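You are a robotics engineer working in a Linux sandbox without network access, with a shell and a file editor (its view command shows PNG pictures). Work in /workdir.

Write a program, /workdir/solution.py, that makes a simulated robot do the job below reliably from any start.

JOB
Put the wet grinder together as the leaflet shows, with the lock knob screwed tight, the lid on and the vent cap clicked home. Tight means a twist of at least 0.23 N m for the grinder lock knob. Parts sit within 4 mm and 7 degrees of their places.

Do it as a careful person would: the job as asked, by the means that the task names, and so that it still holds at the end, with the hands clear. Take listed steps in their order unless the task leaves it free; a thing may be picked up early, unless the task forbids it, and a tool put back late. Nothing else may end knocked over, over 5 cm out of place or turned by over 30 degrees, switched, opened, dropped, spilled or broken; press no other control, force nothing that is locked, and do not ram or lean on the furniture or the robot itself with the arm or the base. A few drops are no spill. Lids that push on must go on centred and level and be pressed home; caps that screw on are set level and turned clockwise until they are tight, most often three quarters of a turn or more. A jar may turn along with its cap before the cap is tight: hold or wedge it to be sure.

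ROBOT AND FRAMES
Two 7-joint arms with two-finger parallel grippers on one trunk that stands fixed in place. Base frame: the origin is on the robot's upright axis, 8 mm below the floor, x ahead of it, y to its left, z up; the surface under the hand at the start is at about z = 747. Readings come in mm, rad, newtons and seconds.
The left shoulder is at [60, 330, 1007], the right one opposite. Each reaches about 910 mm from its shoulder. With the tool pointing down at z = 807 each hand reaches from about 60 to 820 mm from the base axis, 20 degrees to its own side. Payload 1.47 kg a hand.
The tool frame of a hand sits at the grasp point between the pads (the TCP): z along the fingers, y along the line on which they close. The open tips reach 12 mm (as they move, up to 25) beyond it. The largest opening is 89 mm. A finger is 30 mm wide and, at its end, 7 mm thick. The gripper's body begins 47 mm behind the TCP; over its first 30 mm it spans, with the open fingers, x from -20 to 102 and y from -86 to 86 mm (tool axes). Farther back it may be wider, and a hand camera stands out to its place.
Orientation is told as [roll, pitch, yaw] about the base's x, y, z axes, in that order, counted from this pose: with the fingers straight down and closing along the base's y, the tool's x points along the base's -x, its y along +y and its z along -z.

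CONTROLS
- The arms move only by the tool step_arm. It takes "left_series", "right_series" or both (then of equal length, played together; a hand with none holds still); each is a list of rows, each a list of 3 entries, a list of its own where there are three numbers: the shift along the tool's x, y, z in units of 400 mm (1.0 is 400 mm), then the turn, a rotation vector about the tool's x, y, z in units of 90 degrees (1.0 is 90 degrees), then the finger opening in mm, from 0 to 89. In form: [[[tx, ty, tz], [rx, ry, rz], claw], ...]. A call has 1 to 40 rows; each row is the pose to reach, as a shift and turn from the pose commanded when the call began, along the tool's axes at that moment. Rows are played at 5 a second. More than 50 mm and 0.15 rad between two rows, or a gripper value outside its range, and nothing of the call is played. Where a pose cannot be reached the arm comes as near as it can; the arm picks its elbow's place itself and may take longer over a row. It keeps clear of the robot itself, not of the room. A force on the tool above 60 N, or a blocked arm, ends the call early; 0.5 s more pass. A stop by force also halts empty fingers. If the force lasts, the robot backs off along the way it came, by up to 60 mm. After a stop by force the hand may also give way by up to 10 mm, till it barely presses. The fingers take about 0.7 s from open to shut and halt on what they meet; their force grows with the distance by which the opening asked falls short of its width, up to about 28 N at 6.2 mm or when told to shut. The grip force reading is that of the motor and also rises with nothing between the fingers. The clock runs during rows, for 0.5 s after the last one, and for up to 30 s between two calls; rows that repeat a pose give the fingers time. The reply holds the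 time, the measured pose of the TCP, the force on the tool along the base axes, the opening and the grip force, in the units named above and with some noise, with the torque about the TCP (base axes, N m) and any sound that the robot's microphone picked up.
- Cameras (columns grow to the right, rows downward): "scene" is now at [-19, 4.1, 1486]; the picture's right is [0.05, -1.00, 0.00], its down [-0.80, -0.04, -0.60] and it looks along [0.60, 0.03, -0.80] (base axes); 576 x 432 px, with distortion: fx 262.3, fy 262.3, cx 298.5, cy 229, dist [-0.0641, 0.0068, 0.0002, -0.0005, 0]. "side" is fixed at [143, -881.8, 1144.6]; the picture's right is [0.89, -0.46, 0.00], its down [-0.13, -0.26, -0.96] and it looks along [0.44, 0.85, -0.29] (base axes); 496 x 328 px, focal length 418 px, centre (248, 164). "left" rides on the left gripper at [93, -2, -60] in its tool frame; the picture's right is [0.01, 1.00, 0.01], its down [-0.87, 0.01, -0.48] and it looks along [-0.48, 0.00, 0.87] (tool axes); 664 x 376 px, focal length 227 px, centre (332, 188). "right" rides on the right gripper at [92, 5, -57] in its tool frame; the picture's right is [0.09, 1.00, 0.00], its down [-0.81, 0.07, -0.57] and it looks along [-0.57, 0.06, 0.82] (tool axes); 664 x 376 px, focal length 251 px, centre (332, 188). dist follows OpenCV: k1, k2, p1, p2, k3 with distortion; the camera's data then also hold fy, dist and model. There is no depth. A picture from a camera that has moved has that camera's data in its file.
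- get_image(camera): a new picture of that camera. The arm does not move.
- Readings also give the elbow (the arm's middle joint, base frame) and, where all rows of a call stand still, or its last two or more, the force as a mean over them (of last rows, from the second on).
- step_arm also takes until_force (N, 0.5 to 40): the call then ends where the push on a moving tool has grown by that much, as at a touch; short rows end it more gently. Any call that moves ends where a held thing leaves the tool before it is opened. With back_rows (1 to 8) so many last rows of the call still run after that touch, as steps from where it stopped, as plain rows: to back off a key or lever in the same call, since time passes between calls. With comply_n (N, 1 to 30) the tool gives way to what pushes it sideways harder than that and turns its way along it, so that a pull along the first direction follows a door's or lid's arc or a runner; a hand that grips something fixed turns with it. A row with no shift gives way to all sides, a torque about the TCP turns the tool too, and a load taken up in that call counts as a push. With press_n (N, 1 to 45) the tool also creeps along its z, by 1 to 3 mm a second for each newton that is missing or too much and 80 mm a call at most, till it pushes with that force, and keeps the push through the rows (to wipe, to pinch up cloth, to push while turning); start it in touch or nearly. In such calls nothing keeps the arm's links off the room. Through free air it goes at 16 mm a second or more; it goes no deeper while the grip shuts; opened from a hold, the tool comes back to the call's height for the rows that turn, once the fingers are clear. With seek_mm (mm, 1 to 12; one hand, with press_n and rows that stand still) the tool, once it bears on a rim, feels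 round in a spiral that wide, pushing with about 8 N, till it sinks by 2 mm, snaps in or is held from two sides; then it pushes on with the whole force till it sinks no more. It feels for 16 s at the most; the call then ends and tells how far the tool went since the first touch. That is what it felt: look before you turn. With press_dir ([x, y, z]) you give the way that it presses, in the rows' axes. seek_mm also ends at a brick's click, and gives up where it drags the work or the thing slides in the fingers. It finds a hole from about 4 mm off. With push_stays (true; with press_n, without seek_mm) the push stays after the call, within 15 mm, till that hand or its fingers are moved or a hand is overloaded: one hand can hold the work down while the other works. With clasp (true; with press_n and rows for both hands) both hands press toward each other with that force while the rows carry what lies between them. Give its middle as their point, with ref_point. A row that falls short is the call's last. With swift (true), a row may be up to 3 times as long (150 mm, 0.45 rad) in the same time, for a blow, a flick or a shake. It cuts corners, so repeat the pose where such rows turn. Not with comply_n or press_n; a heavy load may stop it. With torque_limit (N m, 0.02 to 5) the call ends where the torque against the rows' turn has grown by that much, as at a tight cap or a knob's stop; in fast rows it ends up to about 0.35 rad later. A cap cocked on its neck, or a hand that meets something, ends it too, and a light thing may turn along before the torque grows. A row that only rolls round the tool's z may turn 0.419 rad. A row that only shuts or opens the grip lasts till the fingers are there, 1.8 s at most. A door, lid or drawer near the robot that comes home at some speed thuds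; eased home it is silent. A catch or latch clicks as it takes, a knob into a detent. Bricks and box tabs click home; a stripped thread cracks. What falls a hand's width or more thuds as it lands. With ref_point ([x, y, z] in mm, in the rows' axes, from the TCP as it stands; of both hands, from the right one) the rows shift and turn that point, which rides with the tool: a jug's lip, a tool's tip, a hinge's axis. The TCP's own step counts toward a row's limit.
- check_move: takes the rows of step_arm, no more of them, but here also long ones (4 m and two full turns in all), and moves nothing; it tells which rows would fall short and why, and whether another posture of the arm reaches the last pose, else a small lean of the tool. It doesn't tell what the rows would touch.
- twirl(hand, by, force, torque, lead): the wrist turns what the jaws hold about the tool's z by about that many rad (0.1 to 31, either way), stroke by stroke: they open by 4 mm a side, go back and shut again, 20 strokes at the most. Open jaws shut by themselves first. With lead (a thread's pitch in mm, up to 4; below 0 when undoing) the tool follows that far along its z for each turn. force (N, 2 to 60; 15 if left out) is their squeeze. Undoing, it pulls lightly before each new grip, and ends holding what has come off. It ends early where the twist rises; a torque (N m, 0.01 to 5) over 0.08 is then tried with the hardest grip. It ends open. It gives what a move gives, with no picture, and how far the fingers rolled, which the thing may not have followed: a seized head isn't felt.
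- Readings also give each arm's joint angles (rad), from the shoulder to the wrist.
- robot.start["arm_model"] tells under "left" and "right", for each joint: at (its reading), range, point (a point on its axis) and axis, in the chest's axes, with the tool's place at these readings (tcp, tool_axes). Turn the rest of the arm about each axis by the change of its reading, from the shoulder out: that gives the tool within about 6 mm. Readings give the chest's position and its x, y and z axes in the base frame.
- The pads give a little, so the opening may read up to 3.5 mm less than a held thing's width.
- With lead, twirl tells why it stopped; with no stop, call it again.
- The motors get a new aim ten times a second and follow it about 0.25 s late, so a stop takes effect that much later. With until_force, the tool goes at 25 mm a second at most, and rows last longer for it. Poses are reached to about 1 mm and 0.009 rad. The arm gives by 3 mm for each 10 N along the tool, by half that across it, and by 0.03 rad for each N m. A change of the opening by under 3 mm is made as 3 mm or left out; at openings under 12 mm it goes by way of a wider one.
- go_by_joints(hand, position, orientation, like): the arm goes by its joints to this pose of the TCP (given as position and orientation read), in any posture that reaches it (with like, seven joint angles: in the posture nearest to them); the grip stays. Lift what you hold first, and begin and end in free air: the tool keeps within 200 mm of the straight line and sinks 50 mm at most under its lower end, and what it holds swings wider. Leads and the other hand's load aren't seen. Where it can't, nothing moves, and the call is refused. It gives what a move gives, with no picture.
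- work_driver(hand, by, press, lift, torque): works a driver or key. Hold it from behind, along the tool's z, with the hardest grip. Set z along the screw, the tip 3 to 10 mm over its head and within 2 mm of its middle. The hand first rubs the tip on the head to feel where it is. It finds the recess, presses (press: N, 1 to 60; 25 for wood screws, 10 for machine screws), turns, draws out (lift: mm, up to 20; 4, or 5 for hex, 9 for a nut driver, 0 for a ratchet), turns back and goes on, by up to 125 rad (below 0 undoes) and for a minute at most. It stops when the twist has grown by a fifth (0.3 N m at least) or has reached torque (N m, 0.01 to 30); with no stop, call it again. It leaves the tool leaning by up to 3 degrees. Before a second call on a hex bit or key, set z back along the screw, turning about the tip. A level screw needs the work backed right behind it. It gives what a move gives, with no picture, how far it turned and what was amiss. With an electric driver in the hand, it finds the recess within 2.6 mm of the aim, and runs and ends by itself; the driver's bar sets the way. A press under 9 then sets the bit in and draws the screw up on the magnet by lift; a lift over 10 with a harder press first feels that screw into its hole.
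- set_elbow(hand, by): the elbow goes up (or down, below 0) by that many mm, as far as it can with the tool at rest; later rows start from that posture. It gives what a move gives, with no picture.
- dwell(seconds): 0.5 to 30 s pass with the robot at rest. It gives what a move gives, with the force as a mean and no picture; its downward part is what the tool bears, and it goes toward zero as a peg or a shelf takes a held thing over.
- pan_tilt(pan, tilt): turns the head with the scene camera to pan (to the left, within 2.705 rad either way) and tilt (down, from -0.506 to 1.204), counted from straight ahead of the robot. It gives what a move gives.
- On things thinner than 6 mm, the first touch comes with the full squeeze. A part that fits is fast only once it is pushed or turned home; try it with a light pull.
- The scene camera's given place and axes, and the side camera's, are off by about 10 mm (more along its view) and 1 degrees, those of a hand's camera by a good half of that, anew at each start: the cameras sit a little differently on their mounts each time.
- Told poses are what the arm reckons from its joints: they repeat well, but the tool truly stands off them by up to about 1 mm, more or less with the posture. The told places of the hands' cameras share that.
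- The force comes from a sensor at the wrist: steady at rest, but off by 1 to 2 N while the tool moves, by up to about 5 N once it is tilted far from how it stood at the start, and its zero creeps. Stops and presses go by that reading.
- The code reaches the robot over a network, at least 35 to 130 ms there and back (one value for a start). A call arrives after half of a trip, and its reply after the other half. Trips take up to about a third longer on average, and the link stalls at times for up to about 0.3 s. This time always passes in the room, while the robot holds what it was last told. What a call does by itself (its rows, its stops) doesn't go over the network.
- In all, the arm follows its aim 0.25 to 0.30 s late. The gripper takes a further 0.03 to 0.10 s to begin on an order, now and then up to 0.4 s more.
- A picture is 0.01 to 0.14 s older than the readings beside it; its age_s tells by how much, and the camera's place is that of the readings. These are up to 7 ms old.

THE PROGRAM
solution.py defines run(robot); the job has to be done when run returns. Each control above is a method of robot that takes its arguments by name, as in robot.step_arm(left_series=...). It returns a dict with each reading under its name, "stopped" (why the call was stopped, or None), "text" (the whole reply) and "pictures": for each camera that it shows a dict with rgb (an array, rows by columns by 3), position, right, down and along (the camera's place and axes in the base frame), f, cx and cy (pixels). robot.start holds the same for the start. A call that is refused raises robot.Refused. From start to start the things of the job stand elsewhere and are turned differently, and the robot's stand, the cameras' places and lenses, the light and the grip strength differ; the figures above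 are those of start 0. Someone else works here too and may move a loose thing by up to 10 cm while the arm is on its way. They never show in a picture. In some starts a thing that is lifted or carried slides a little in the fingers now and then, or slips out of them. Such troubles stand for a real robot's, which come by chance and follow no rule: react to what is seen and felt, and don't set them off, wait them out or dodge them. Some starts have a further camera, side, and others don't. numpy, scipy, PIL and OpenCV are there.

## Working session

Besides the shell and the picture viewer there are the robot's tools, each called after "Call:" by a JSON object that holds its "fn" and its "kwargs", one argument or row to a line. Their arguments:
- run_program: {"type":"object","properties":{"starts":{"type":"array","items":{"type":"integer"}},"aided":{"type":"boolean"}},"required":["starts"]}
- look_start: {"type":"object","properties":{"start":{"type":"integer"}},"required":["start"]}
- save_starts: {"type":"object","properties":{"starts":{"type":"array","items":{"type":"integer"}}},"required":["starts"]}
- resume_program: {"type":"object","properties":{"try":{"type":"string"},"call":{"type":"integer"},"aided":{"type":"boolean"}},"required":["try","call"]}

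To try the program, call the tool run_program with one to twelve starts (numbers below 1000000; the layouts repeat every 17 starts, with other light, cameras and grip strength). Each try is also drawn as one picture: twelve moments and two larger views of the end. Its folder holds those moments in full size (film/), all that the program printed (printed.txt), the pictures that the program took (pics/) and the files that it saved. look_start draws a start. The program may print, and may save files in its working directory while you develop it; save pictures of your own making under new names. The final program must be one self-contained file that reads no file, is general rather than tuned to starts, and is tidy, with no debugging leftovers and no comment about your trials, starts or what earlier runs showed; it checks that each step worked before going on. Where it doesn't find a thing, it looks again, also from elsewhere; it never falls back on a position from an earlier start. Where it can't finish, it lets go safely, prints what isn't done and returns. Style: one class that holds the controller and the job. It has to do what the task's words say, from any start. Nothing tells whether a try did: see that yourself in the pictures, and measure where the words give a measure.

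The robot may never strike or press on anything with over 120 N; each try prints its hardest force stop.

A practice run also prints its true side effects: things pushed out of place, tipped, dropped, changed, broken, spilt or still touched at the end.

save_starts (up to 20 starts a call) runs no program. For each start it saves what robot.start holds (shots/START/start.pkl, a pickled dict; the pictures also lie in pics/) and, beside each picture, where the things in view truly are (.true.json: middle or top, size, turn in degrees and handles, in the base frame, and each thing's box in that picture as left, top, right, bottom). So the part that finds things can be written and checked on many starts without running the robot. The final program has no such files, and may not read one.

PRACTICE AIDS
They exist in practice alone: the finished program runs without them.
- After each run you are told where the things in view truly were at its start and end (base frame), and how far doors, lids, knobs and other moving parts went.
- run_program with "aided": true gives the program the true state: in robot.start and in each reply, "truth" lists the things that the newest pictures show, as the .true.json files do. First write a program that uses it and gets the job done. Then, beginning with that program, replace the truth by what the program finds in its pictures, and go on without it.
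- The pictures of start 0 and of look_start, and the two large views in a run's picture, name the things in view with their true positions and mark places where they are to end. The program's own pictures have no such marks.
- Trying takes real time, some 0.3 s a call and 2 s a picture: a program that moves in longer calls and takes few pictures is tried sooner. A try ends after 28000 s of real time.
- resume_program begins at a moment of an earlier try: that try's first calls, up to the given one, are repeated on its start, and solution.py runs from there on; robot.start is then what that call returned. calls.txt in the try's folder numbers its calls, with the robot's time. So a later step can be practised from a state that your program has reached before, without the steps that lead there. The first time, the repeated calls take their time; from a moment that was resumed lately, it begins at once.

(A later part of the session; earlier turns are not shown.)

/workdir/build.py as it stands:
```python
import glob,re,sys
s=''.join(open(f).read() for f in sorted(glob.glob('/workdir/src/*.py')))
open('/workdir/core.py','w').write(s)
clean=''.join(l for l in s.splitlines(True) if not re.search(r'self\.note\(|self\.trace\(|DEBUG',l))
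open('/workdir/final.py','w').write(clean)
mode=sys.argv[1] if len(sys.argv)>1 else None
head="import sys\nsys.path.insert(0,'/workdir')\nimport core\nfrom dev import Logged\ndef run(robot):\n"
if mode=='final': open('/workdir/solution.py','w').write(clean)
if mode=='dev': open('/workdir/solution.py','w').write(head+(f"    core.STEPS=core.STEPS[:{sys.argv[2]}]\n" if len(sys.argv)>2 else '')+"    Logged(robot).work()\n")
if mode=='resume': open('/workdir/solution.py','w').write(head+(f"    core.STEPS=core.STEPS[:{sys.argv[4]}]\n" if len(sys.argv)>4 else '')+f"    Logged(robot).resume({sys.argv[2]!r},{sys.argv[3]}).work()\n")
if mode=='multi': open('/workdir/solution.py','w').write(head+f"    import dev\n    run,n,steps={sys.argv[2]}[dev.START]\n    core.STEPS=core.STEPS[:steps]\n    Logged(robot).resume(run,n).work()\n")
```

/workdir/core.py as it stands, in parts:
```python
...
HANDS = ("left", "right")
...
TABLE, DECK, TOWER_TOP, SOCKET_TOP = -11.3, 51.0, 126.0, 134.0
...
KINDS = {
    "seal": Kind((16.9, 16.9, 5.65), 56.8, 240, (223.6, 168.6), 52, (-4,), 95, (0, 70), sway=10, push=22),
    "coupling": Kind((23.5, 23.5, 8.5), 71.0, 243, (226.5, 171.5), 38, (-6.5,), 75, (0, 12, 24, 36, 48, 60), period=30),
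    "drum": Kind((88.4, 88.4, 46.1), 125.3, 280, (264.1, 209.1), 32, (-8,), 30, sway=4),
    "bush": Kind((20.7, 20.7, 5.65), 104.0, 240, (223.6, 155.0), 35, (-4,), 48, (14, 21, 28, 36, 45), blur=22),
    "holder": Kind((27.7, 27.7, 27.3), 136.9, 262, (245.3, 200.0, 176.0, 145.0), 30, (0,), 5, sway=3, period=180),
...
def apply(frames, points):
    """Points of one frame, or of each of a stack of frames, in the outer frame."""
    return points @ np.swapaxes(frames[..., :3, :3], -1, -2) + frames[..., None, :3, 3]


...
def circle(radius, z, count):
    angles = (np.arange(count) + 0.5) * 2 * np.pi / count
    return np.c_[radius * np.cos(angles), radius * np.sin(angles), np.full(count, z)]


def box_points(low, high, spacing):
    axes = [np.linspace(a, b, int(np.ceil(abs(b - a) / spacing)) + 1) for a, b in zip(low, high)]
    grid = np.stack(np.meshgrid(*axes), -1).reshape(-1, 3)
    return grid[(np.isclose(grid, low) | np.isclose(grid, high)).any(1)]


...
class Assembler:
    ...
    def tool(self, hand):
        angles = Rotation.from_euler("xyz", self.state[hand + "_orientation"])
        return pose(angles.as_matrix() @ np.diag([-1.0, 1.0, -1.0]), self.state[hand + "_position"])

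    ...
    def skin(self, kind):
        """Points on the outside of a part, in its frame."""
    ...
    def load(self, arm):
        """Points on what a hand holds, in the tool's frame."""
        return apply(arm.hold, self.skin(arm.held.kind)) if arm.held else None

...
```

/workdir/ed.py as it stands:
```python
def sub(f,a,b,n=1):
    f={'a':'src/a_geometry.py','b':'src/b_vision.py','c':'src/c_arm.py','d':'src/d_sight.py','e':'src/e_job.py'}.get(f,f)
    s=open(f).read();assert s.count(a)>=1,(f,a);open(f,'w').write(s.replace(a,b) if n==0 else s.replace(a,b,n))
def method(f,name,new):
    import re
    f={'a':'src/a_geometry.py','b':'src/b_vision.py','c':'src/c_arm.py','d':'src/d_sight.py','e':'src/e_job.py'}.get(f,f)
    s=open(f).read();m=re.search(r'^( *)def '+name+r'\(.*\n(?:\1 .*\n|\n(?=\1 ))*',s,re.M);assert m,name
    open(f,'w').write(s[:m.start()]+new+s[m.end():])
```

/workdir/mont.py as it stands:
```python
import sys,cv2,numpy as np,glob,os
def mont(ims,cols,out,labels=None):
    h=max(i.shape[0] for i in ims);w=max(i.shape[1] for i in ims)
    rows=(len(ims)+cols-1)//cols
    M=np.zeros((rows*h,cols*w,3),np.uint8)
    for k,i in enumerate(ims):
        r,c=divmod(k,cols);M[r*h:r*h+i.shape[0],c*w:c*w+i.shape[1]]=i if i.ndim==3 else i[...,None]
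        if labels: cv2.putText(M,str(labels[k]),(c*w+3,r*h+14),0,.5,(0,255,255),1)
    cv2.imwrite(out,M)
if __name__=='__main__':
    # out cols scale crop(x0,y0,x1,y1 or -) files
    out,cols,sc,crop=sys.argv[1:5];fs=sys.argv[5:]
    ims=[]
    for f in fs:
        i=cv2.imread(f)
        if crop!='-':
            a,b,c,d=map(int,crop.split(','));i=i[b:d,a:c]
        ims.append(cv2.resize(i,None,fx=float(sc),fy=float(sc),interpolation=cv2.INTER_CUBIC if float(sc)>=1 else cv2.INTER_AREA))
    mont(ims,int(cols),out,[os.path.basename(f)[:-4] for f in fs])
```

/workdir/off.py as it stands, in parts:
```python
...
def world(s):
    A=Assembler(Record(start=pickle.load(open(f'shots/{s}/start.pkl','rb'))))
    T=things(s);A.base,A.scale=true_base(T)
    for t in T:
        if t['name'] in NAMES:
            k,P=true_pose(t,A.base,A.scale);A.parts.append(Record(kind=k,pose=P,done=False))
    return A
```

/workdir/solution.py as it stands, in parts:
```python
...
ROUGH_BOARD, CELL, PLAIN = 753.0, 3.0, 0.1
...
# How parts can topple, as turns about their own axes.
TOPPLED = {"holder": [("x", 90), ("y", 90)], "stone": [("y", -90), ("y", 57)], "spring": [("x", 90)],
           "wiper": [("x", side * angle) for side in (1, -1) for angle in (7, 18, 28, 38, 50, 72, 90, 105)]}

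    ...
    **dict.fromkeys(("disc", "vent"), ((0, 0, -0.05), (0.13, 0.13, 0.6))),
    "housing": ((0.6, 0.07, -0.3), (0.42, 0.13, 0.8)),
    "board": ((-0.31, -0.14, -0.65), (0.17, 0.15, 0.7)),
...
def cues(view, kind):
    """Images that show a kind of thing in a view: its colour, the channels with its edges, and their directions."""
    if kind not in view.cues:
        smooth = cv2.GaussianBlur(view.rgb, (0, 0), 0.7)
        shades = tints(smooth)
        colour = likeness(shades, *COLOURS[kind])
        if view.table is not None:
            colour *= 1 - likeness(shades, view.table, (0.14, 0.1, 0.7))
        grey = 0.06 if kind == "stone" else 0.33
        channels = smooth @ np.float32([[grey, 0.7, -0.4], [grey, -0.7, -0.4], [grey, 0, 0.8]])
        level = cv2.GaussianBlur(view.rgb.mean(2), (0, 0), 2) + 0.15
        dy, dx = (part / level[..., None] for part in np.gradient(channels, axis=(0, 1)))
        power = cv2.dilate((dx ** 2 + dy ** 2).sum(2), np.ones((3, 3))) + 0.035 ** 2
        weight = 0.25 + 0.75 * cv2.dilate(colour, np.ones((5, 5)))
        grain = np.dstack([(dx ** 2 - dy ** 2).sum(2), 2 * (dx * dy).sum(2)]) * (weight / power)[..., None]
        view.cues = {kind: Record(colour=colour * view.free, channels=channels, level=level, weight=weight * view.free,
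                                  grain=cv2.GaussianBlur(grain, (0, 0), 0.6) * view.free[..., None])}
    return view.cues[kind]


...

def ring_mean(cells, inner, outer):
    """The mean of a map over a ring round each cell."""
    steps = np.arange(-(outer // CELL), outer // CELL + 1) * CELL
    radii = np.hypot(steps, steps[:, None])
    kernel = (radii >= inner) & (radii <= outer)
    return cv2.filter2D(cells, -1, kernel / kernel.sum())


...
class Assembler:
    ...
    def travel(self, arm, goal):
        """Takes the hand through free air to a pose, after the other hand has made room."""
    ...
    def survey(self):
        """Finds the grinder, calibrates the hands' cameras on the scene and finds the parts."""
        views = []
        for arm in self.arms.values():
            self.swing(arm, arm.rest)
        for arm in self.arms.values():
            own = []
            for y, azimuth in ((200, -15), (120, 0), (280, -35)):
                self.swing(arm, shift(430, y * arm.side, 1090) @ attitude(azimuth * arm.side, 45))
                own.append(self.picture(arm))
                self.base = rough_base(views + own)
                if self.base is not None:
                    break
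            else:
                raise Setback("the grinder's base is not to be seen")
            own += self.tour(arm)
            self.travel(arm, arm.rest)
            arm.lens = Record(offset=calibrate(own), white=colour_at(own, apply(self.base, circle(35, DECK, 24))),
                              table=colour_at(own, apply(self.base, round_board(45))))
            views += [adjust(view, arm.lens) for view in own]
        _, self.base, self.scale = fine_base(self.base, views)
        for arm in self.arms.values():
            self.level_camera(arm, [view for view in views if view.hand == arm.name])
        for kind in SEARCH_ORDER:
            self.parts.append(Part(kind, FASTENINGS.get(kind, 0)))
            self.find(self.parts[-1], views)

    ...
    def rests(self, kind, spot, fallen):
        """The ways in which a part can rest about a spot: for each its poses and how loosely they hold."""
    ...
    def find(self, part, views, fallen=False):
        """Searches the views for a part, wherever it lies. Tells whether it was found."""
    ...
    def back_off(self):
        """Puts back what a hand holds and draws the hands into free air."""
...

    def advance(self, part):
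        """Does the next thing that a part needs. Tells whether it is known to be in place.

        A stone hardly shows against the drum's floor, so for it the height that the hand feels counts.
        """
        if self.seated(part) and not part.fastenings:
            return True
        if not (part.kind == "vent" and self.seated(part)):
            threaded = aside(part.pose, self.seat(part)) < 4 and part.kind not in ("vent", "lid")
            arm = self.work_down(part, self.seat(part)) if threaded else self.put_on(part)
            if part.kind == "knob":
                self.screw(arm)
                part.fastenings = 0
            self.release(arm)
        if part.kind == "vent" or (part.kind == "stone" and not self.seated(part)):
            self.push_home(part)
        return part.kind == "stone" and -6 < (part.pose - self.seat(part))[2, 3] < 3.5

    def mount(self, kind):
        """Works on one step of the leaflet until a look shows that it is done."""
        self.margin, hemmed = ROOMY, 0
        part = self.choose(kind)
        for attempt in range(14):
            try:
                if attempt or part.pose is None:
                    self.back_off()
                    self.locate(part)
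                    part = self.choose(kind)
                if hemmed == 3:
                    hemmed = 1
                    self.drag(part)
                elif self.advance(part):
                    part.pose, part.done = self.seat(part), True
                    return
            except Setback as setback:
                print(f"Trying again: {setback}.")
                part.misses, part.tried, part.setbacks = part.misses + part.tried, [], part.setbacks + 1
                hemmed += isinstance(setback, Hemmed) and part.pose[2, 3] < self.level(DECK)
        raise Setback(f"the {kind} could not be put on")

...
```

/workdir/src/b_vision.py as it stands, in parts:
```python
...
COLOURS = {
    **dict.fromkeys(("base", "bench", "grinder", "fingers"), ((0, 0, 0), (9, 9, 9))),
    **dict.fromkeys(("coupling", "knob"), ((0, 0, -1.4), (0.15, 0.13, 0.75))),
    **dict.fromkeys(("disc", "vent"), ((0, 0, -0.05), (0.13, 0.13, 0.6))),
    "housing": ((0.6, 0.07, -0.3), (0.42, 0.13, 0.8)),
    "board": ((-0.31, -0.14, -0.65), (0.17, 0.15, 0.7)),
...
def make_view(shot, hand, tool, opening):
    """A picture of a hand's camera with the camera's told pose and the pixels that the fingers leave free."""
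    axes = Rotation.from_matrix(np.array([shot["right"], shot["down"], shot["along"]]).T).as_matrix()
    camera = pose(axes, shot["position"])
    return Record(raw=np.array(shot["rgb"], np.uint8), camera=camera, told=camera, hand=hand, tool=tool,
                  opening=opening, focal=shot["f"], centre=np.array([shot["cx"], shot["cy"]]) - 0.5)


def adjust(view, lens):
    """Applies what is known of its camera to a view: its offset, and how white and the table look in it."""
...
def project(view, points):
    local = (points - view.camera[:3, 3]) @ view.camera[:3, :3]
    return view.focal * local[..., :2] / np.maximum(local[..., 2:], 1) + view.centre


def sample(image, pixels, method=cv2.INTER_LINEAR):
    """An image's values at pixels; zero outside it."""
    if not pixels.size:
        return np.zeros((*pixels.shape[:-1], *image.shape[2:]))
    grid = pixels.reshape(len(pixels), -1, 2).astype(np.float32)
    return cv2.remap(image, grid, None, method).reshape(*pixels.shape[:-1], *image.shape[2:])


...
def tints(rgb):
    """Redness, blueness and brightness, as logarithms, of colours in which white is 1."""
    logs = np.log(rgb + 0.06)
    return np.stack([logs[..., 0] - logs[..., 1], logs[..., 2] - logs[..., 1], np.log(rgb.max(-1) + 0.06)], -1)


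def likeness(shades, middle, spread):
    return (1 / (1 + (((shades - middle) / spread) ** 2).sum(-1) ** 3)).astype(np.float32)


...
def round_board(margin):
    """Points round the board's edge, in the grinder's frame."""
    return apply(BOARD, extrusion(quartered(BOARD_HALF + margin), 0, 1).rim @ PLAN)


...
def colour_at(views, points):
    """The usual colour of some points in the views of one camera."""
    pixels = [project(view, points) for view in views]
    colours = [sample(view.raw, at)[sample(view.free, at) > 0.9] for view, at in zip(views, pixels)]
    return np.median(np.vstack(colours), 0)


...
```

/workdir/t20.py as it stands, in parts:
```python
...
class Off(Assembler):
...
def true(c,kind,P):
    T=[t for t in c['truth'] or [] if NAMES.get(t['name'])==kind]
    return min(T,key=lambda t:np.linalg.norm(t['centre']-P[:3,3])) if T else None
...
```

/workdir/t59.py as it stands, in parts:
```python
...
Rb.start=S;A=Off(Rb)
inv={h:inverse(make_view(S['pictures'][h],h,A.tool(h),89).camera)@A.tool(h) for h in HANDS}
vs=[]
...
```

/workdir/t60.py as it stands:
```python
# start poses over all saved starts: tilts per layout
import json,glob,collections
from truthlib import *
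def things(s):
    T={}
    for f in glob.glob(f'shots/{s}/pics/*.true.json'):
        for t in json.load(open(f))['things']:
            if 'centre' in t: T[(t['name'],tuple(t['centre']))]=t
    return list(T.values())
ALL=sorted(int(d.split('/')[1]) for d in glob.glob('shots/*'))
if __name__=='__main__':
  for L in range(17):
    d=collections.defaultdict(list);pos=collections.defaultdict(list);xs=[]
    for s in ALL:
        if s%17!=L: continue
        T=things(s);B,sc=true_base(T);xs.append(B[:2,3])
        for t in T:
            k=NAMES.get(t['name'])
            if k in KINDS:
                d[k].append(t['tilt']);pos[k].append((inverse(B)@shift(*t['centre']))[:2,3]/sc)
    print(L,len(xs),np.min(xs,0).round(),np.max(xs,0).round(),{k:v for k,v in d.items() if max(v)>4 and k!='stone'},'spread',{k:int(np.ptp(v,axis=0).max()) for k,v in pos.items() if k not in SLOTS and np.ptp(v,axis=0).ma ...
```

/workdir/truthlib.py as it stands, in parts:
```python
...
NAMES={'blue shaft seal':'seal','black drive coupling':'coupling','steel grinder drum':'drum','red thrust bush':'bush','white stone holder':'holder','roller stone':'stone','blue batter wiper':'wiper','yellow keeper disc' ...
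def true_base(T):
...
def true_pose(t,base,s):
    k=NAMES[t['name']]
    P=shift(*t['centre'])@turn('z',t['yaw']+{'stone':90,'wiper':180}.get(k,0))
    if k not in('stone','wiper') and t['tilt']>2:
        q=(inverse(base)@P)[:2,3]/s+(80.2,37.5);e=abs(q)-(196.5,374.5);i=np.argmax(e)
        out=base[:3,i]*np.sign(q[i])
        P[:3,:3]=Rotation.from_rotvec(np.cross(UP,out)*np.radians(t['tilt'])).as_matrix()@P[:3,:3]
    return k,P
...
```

View /workdir/v/m117.png

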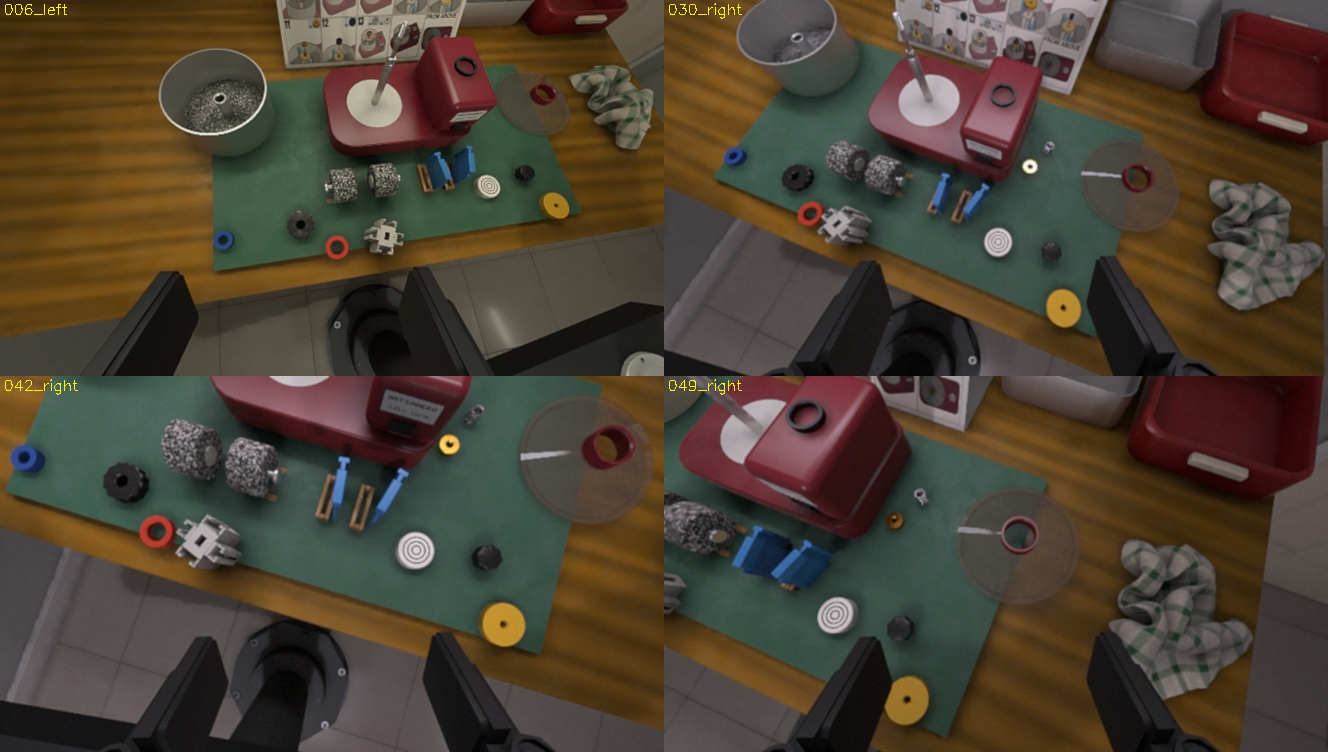

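```bash
cd /workdir && sed -n 44,72p src/b_vision.py; cat > t62.py <<'E'
# tints of things over all saved starts (hand cameras)
from t20 import *
from t60 import things,ALL
import json,collections
RING=dict(seal=(13,5.6),coupling=(16,8.5),drum=(86,20),bush=(17,5.6),keeper=(18,5.2),collar=(9,5.2),knob=(8,12.2),vent=(20,7.5),lid=(24,15),holder=(9,27),spring=(7,8))
out=collections.defaultdict(list)
for s in ALL:
    S=pickle.load(open(f'shots/{s}/start.pkl','rb'))
    class Rb: start=S
    A=Off(Rb);T=things(s);B,sc=true_base(T)
    for h in HANDS:
        v=adjust(make_view(S['pictures'][h],h,A.tool(h),89),None)
        TT=[t for t in json.load(open(f'shots/{s}/pics/000_{h}.true.json'))['things'] if 'box' in t and NAMES.get(t['name']) in KINDS and min(t['box'])>0 and t['box'][2]<663 and t['box'][3]<375]
        at=project(v,apply(B,circle(35,DECK,24)))
        if (sample(v.free,at)>.9).sum()<6: continue
        white=colour_at([v],apply(B,circle(35,DECK,24)));sh=tints(cv2.GaussianBlur((v.raw/white).astype(np.float32),(0,0),.7))
        def med(px):
            ok=sample(v.free,px)>.9
            return np.median(sample(sh,px)[ok],0) if ok.sum()>4 else None
        for k,p in dict(housing=circle(72,DECK,40),board=round_board(-25),table=round_board(45)).items():
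            m=med(project(v,apply(B,p)))
            if m is not None: out[k].append((s,h,m))
        out['white'].append((s,h,np.log(white/255)))
        for t in TT:
            k,P=true_pose(t,B,sc);b=np.array(t['box'],float)
            c=project(v,apply(P,box_points(-np.array(KINDS[k].half)*sc,np.array(KINDS[k].half)*sc,500) if k in('wiper','holder') else A.skin(k)));off=(b[:2]+b[2:])/2-.5-(c.min(0)+c.max(0))/2
            if abs(off).max()>12: continue
            p=circle(*RING[k],24)*sc if k in RING else circle(4,0,8)
            m=med(project(v,apply(P,p))+off)
            if m is not None: out[k].append((s,h,m))
pickle.dump(dict(out),open('tints.pkl','wb'))
for k,l in out.items():
    M=np.array([m for _,_,m in l]);q=np.percentile(M,(1,10,50,90,99),axis=0).T.round(2)
    lk=likeness(M,*COLOURS[k]) if k in COLOURS else np.ones(len(M))
    print(k,len(M),*[str(r).replace('  ',' ') for r in q],'low',(lk<.6).sum(),[f'{l[i][0]}{l[i][1][0]}' for i in np.argsort(lk)[:6] if lk[i]<.6])
E
python t62.py
```

```text
    "base": [extrusion(quartered((94, 120), (69, 145.5)), 0, DECK - 0.5, frame=shift(y=-46.9), sharp=False),
             extrusion(quartered((79, 42)), DECK, TOWER_TOP, frame=shift(y=SOCKET_Y), sharp=False),
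             tube(56.5, DECK - 2, DECK + 0.8), tube(20.7, TOWER_TOP - 1, SOCKET_TOP, 16.2, frame=shift(y=SOCKET_Y)),
             tube(7.5, DECK, ROUND_TOP), extrusion(quartered((3.75, 6.6)), ROUND_TOP - 1, FLATS_TOP),
             tube(3.6, FLATS_TOP - 1, SHAFT_TOP)],
    "seal": [tube(16.9, -5.65, 5.65, 8.4)],
    "coupling": [extrusion(ring(24.5, 12, 1.0), -8.5, 8.5, ring(8.4))],
    "drum": [tube(90, 46.8, 47.2, 86.2), tube(88.4, -46.1, 47, 86.4), tube(10.7, -46.1, 23.8, 7.7),
             tube(87, -46.1, -27, 7.9, sharp=False)],
    "bush": [tube(20.7, -5.65, 5.65, 12.6)],
    "holder": [extrusion(quartered((17.5, 10.4), (24.5, 10.4), (24.5, 4.8), (27.7, 4.8), (27.7, 13.1), (9.3, 13.1),
                                   (9.3, 27.7), (3, 27.7), (3, 24), (6.7, 24), (6.7, 17.3)),
                         -27.3, 27.3, quartered((6.8, 4)))],
    "stone": [tube(30.8, -24.5, 11.3, frame=AXLE), tube(28.5, -27, 13.8, frame=AXLE),
              tube(3.75, 13, 24, frame=AXLE), tube(9, 23, 26.8, frame=AXLE)],
    "wiper": [extrusion(mirrored((30, 5.65), (25.3, 5.65), (25.3, 2.1), (13, 2.1)), -20, 27.5),
              extrusion(mirrored((14, 5.65), (-24.5, 5.65)), 15.5, 30.5),
              extrusion(mirrored((14, 2.35), (-27.5, 2.35)), -31.5, 16)],
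    "keeper": [tube(27.2, -5.2, 5.2, 4.6)],
    "spring": [tube(8, -9.8, 9.5, 5.9)],
    "collar": [tube(13.1, -5.2, 5.2, 4.6)],
    "knob": [extrusion(ring(15.8, 8, 0.9), -3, 9.3)],
    "lid": [tube(25.5, 1, 21.6, 22.5), tube(91, -14, -12, 90.9)],
    "vent": [tube(23.5, -7.5, 7.5)],
}
SHAPES["bench"] = [*SHAPES["base"], extrusion(quartered(BOARD_HALF), -0.5, 0, frame=BOARD)]
SHAPES["grinder"] = [*SHAPES["base"], tube(90, RIM_TOP - 0.2, RIM_TOP + 0.2, 86.2)]

# The middle and the spread of each thing's redness, blueness and brightness.
housing 205 [0.33 0.49 0.65 0.8 0.88] [-0.04 0.01 0.09 0.18 0.29] [-0.41 -0.37 -0.31 -0.23 -0.12] low 21 ['567r', '515l', '557r', '515r', '512r', '542r']
board 205 [-0.34 -0.31 -0.25 -0.05 -0. ] [-0.19 -0.15 -0.12 -0.09 -0.05] [-0.75 -0.69 -0.63 -0.53 -0.45] low 48 ['13r', '553r', '567l', '14l', '553l', '570r']
table 205 [0.15 0.2 0.31 0.42 0.53] [-0.61 -0.45 -0.2 -0.03 -0. ] [-0.76 -0.67 -0.57 -0.41 -0.33] low 0 []
white 205 [-0.51 -0.36 -0.2 -0.02 0. ] [-0.63 -0.38 -0.21 -0.05 0. ] [-0.69 -0.44 -0.25 -0.08 0. ] low 0 []
seal 173 [-0.48 -0.4 -0.32 -0.26 -0.2 ] [0.17 0.45 0.56 0.62 0.68] [-0.66 -0.43 -0.26 -0.11 -0.02] low 13 ['13r', '509r', '577r', '560r', '16r', '535r']
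coupling 165 [-0.03 -0.01 0.01 0.04 0.07] [-0.05 -0.01 0.02 0.05 0.06] [-1.58 -1.47 -1.25 -0.74 -0.45] low 17 ['13r', '35l', '5l', '557l', '13l', '532l']
drum 146 [-0.03 -0.01 0.  0.03 0.07] [-0.14 -0.1 -0.03 0.  0.01] [-0.88 -0.81 -0.72 -0.59 -0.44] low 5 ['13r', '513l', '35l', '559l', '0l']
bush 164 [0.45 0.69 0.84 0.93 0.99] [-0.46 -0.33 -0.15 -0.  0.07] [-0.26 -0.18 -0.06 0.05 0.18] low 8 ['13r', '532l', '5l', '528r', '511r', '549l']
holder 152 [-0.05 -0.02 -0.  0.01 0.04] [-0.07 -0.01 -0.  0.02 0.04] [-0.13 -0.05 0.08 0.2  0.33] low 0 []
stone 397 [-0.04 -0.02 -0.  0.02 0.06] [-0.05 -0.  0.01 0.03 0.05] [-1.29 -1.03 -0.61 -0.4 -0.25] low 4 ['13r', '13r', '505l', '505l']
wiper 408 [-0.8 -0.65 -0.47 -0.34 -0.21] [0.2 0.25 0.31 0.38 0.45] [-1.18 -0.94 -0.7 -0.29 0.09] low 19 ['13r', '13r', '529r', '5l', '534r', '500r']
keeper 184 [0.04 0.12 0.16 0.21 0.24] [-1.35 -1.13 -0.86 -0.53 -0.38] [-0.21 -0.07 0.04 0.13 0.3 ] low 12 ['13r', '10r', '572r', '16r', '513r', '5r']
spring 170 [-0.12 -0.08 -0.05 -0.01 0.08] [-0.06 -0.02 0.01 0.04 0.06] [-0.76 -0.62 -0.45 -0.26 -0.15] low 1 ['13r']
collar 175 [0.03 0.18 0.22 0.27 0.31] [-1.04 -0.91 -0.73 -0.56 -0.22] [-0.79 -0.68 -0.48 -0.08 0.24] low 19 ['6r', '13r', '533r', '100l', '542l', '525l']
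lid 181 [0.01 0.05 0.14 0.4 0.57] [-0.12 -0.09 -0.07 -0.03 0.01] [-0.93 -0.86 -0.76 -0.66 -0.55] low 167 ['13r', '541r', '536r', '552r', '561r', '511r']
knob 179 [-0.09 -0.02 0.  0.04 0.1 ] [-0.09 -0.05 0.01 0.04 0.05] [-1.57 -1.42 -1.26 -0.95 -0.77] low 6 ['13r', '573l', '6r', '556l', '571r', '52r']
vent 180 [-0.05 -0.02 -0.01 0.01 0.04] [-0.04 -0.02 -0.  0.01 0.03] [-0.26 -0.16 0.03 0.15 0.22] low 1 ['13r']
```

```bash
cd /workdir && python - <<'E'
from mont import *
L=['13r','553r','567l','515l','509r','532l','6r','533r','542l']
mont([cv2.resize(cv2.imread(f"shots/{l[:-1]}/pics/000_{'left' if l[-1]=='l' else 'right'}.png"),None,fx=.7,fy=.7,interpolation=cv2.INTER_AREA) for l in L],3,'v/ext.png',L)
E
```

```text
(no output)
```

View /workdir/v/ext.png

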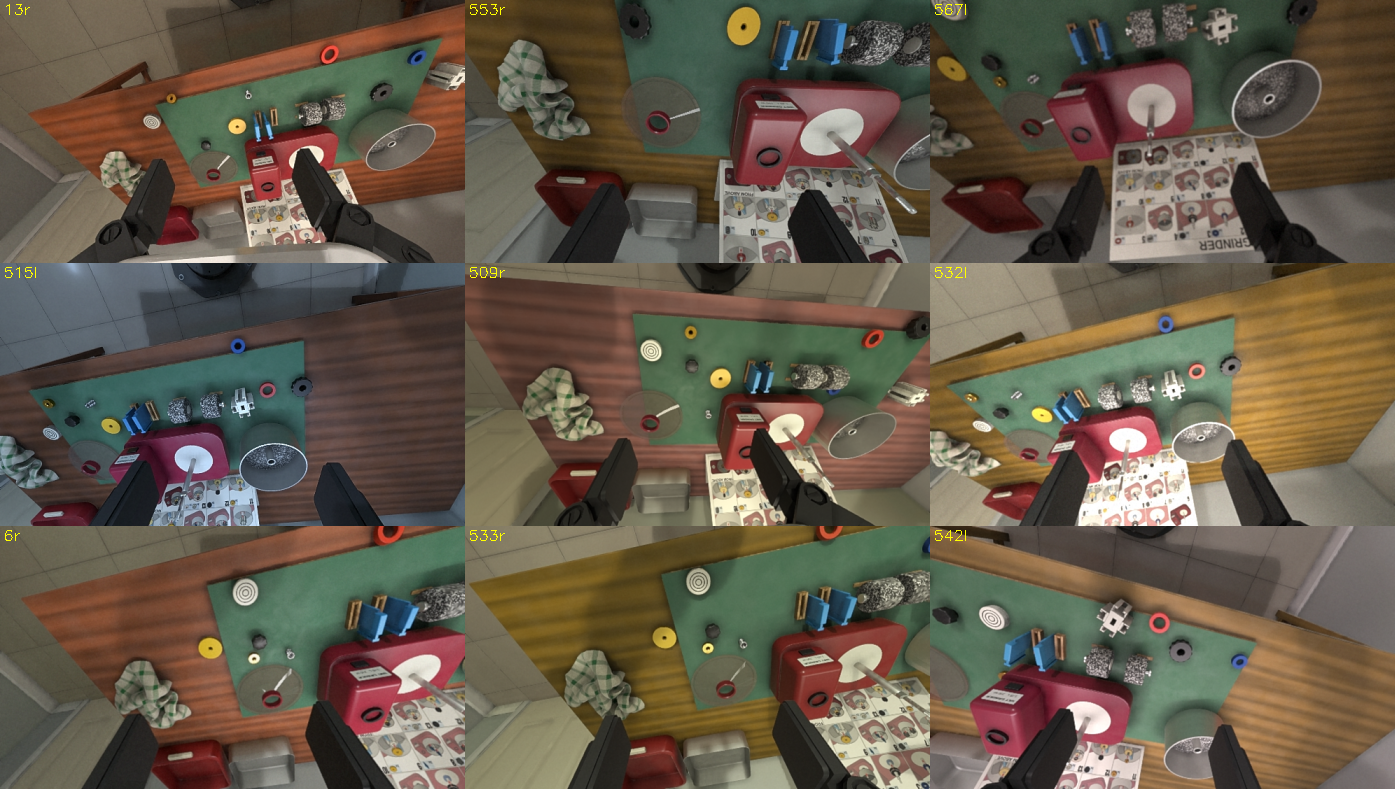

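```bash
cd /workdir && python - <<'E'
from t60 import *
o=pickle.load(open('tints.pkl','rb'))
def per(k):
    d=collections.defaultdict(list)
    for s,h,m in o[k]:
        if (s,h)!=(13,'right'): d[s].append(m)
    return {s:np.mean(m,0) for s,m in d.items()}
t,h=per('table'),per('housing')
f=lambda d,i,sg:[(s,s%17,round(float(d[s][i]),2)) for s in sorted(d,key=lambda s:sg*d[s][i])[:9]]
print('yellow',f(t,1,1));print('red',f(t,0,-1));print('h blue',f(h,1,-1)[:5]);print('h orange',f(h,1,1)[:5]);print('h pale',f(h,0,1)[:4])
print('knob',[s for s in ALL for x in things(s) if NAMES.get(x['name'])=='knob' and x['tilt']>20])
for k in ('collar','keeper','bush','lid'):
    print(k,'off board',sorted({s%17 for s in ALL for x in things(s) if NAMES.get(x['name'])==k and x['foot_top_z'][0]<true_base(things(s))[0][2,3]-5}))
print([ {k:x[k] for k in('centre','size','tilt','yaw','foot_top_z')} for s in (119,0) for x in things(s) if NAMES.get(x['name'])=='knob'],true_base(things(119))[0][2,3])
E
grep -n "def match" -A22 src/b_vision.py
```

```text
yellow [(117, 15, -0.71), (506, 13, -0.59), (503, 10, -0.59), (9, 9, -0.53), (533, 6, -0.53), (532, 5, -0.52), (8, 8, -0.52), (51, 0, -0.5), (507, 14, -0.49)]
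red [(543, 16, 0.53), (577, 16, 0.51), (544, 0, 0.49), (10, 10, 0.46), (520, 10, 0.46), (15, 15, 0.45), (11, 11, 0.45), (513, 3, 0.45), (512, 2, 0.44)]
h blue [(515, 5, 0.27), (512, 2, 0.22), (557, 13, 0.22), (567, 6, 0.21), (542, 15, 0.21)]
h orange [(521, 11, -0.03), (119, 0, -0.02), (513, 3, -0.01), (503, 10, -0.01), (551, 7, -0.0)]
h pale [(7, 7, 0.39), (553, 9, 0.46), (503, 10, 0.46), (501, 8, 0.48)]
knob [52, 119]
collar off board [0, 13, 14]
keeper off board [6, 11]
bush off board [2, 3, 4, 6, 12, 13]
lid off board [2]
[{'centre': [358.0, -165.0, 763.0], 'size': [34.0, 34.0, 24.0], 'tilt': 50, 'yaw': -27.0, 'foot_top_z': [739.0, 787.0]}, {'centre': [368.0, -166.0, 761.0], 'size': [34.0, 34.0, 24.0], 'tilt': 10, 'yaw': -19.0, 'foot_top_z': [745.0, 777.0]}] 759.0997094253862
308:def match(kind, frames, scale, views, others, shifts, spread, favour=0.0, **how):
309-    """The best fit of a thing from several first guesses, each tried at all shifts: its support and its pose.
310-
311-    Favour is the extra weight of small shifts.
312-    """
313-    guesses, weights = [], 1 + favour / (1 + (shifts ** 2).sum(1) / 9)
314-    for frame in frames:
315-        scores = weights * support(kind, frame, scale, views, others, shifts)
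316-        guesses.append((scores.max(), shift(*shifts[scores.argmax()]) @ frame))
317-    fits = [refine(kind, frame, scale, views, others, spread, **how)[0] for _, frame in sorted(guesses, key=first)[-2:]]
318-    return max(((support(kind, fit, scale, views, others)[0], fit) for fit in fits), key=first)
319-
320-
321-def round_board(margin):
322-    """Points round the board's edge, in the grinder's frame."""
323-    return apply(BOARD, extrusion(quartered(BOARD_HALF + margin), 0, 1).rim @ PLAN)
324-
325-
326-def rough_base(views):
327-    """The grinder's frame from its white disc on the red housing and from the green board, or None."""
328-    points = map_points(ROUGH_BOARD + DECK)
329-    disc, housing = colour_map("disc", views, points), colour_map("housing", views, points)
330-    merit = ring_mean(disc, 0, 54) * ring_mean(housing, 62, 82)
```

```bash
cd /workdir && python - <<'E'
from ed import *
sub('b','"housing": ((0.6, 0.07, -0.3), (0.42, 0.13, 0.8))','"housing": ((0.65, 0.1, -0.3), (0.45, 0.28, 0.8))')
sub('b','''        colour = likeness(shades, *COLOURS[kind])
        if view.table''','''        colour = likeness(shades, *COLOURS[kind])
        weight = 0.25 + 0.75 * cv2.dilate(colour, np.ones((5, 5)))
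        if view.table''')
sub('b','''0.035 ** 2
        weight = 0.25 + 0.75 * cv2.dilate(colour, np.ones((5, 5)))
''','''0.035 ** 2
''')
sub('b','''def ring_mean(cells, inner, outer):
    """The mean of a map over a ring round each cell."""
    steps = np.arange(-(outer // CELL), outer // CELL + 1) * CELL
    radii = np.hypot(steps, steps[:, None])
    kernel = (radii >= inner) & (radii <= outer)
    return cv2.filter2D(cells, -1, kernel / kernel.sum())
''','''def ring_mean(cells, inner, outer, weight=np.ones_like):
    """The mean of a map over a ring round each cell, weighted by a function of twice the bearing."""
    steps = np.arange(-(outer // CELL), outer // CELL + 1) * CELL
    radii, bearings = np.hypot(steps, steps[:, None]), np.arctan2(steps[:, None], steps)
    kernel = (radii >= inner) & (radii <= outer)
    return cv2.filter2D(cells, -1, kernel * weight(2 * bearings) / kernel.sum())


def rim_map(kind, views, points, radius):
    """How well the views show a level, round rim about each point, even against a ground of its own colour."""
    grain, count = 0, 1.0
    for view in views:
        cue, at = cues(view, kind), project(view, points)
        dy, dx = np.gradient(sample(cue.channels, at), axis=(0, 1))
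        slope = ((dx + 1j * dy) ** 2).sum(2)
        grain += sample(cue.weight, at) * slope / (abs(slope) + 0.025 ** 2)
        count += sample(view.free, at)
    band = radius - CELL, radius + CELL
    return (ring_mean(grain.real, *band, np.cos) + ring_mean(grain.imag, *band, np.sin)) / count
''')
sub('a','"spring": [("x", 90)],','"spring": [("x", 90)],\n           "knob": [("x", 49)],')
sub('d','self.find(self.parts[-1], views)','self.find(self.parts[-1], views, fallen=kind == "knob")')
sub('e','''        try:
            self.back_off()
            for arm in self.arms.values():
                self.travel(arm, arm.rest)
        except Setback as setback:
            print(f"The hands stay where they are: {setback}.")
''','''        if self.base is not None:
            self.withdraw()
''')
sub('e','''    def advance(self, part):''','''    def withdraw(self):
        """Takes the empty hands to their rests."""
        try:
            self.back_off()
            for arm in self.arms.values():
                self.travel(arm, arm.rest)
        except Setback as setback:
            print(f"The hands stay where they are: {setback}.")

    def advance(self, part):''')
E
cat opts.txt; python build.py dev 0; cat solution.py
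```

```text
dict(most=8)
import sys
sys.path.insert(0,'/workdir')
import core
from dev import Logged
def run(robot):
    core.STEPS=core.STEPS[:0]
    Logged(robot).work()
```

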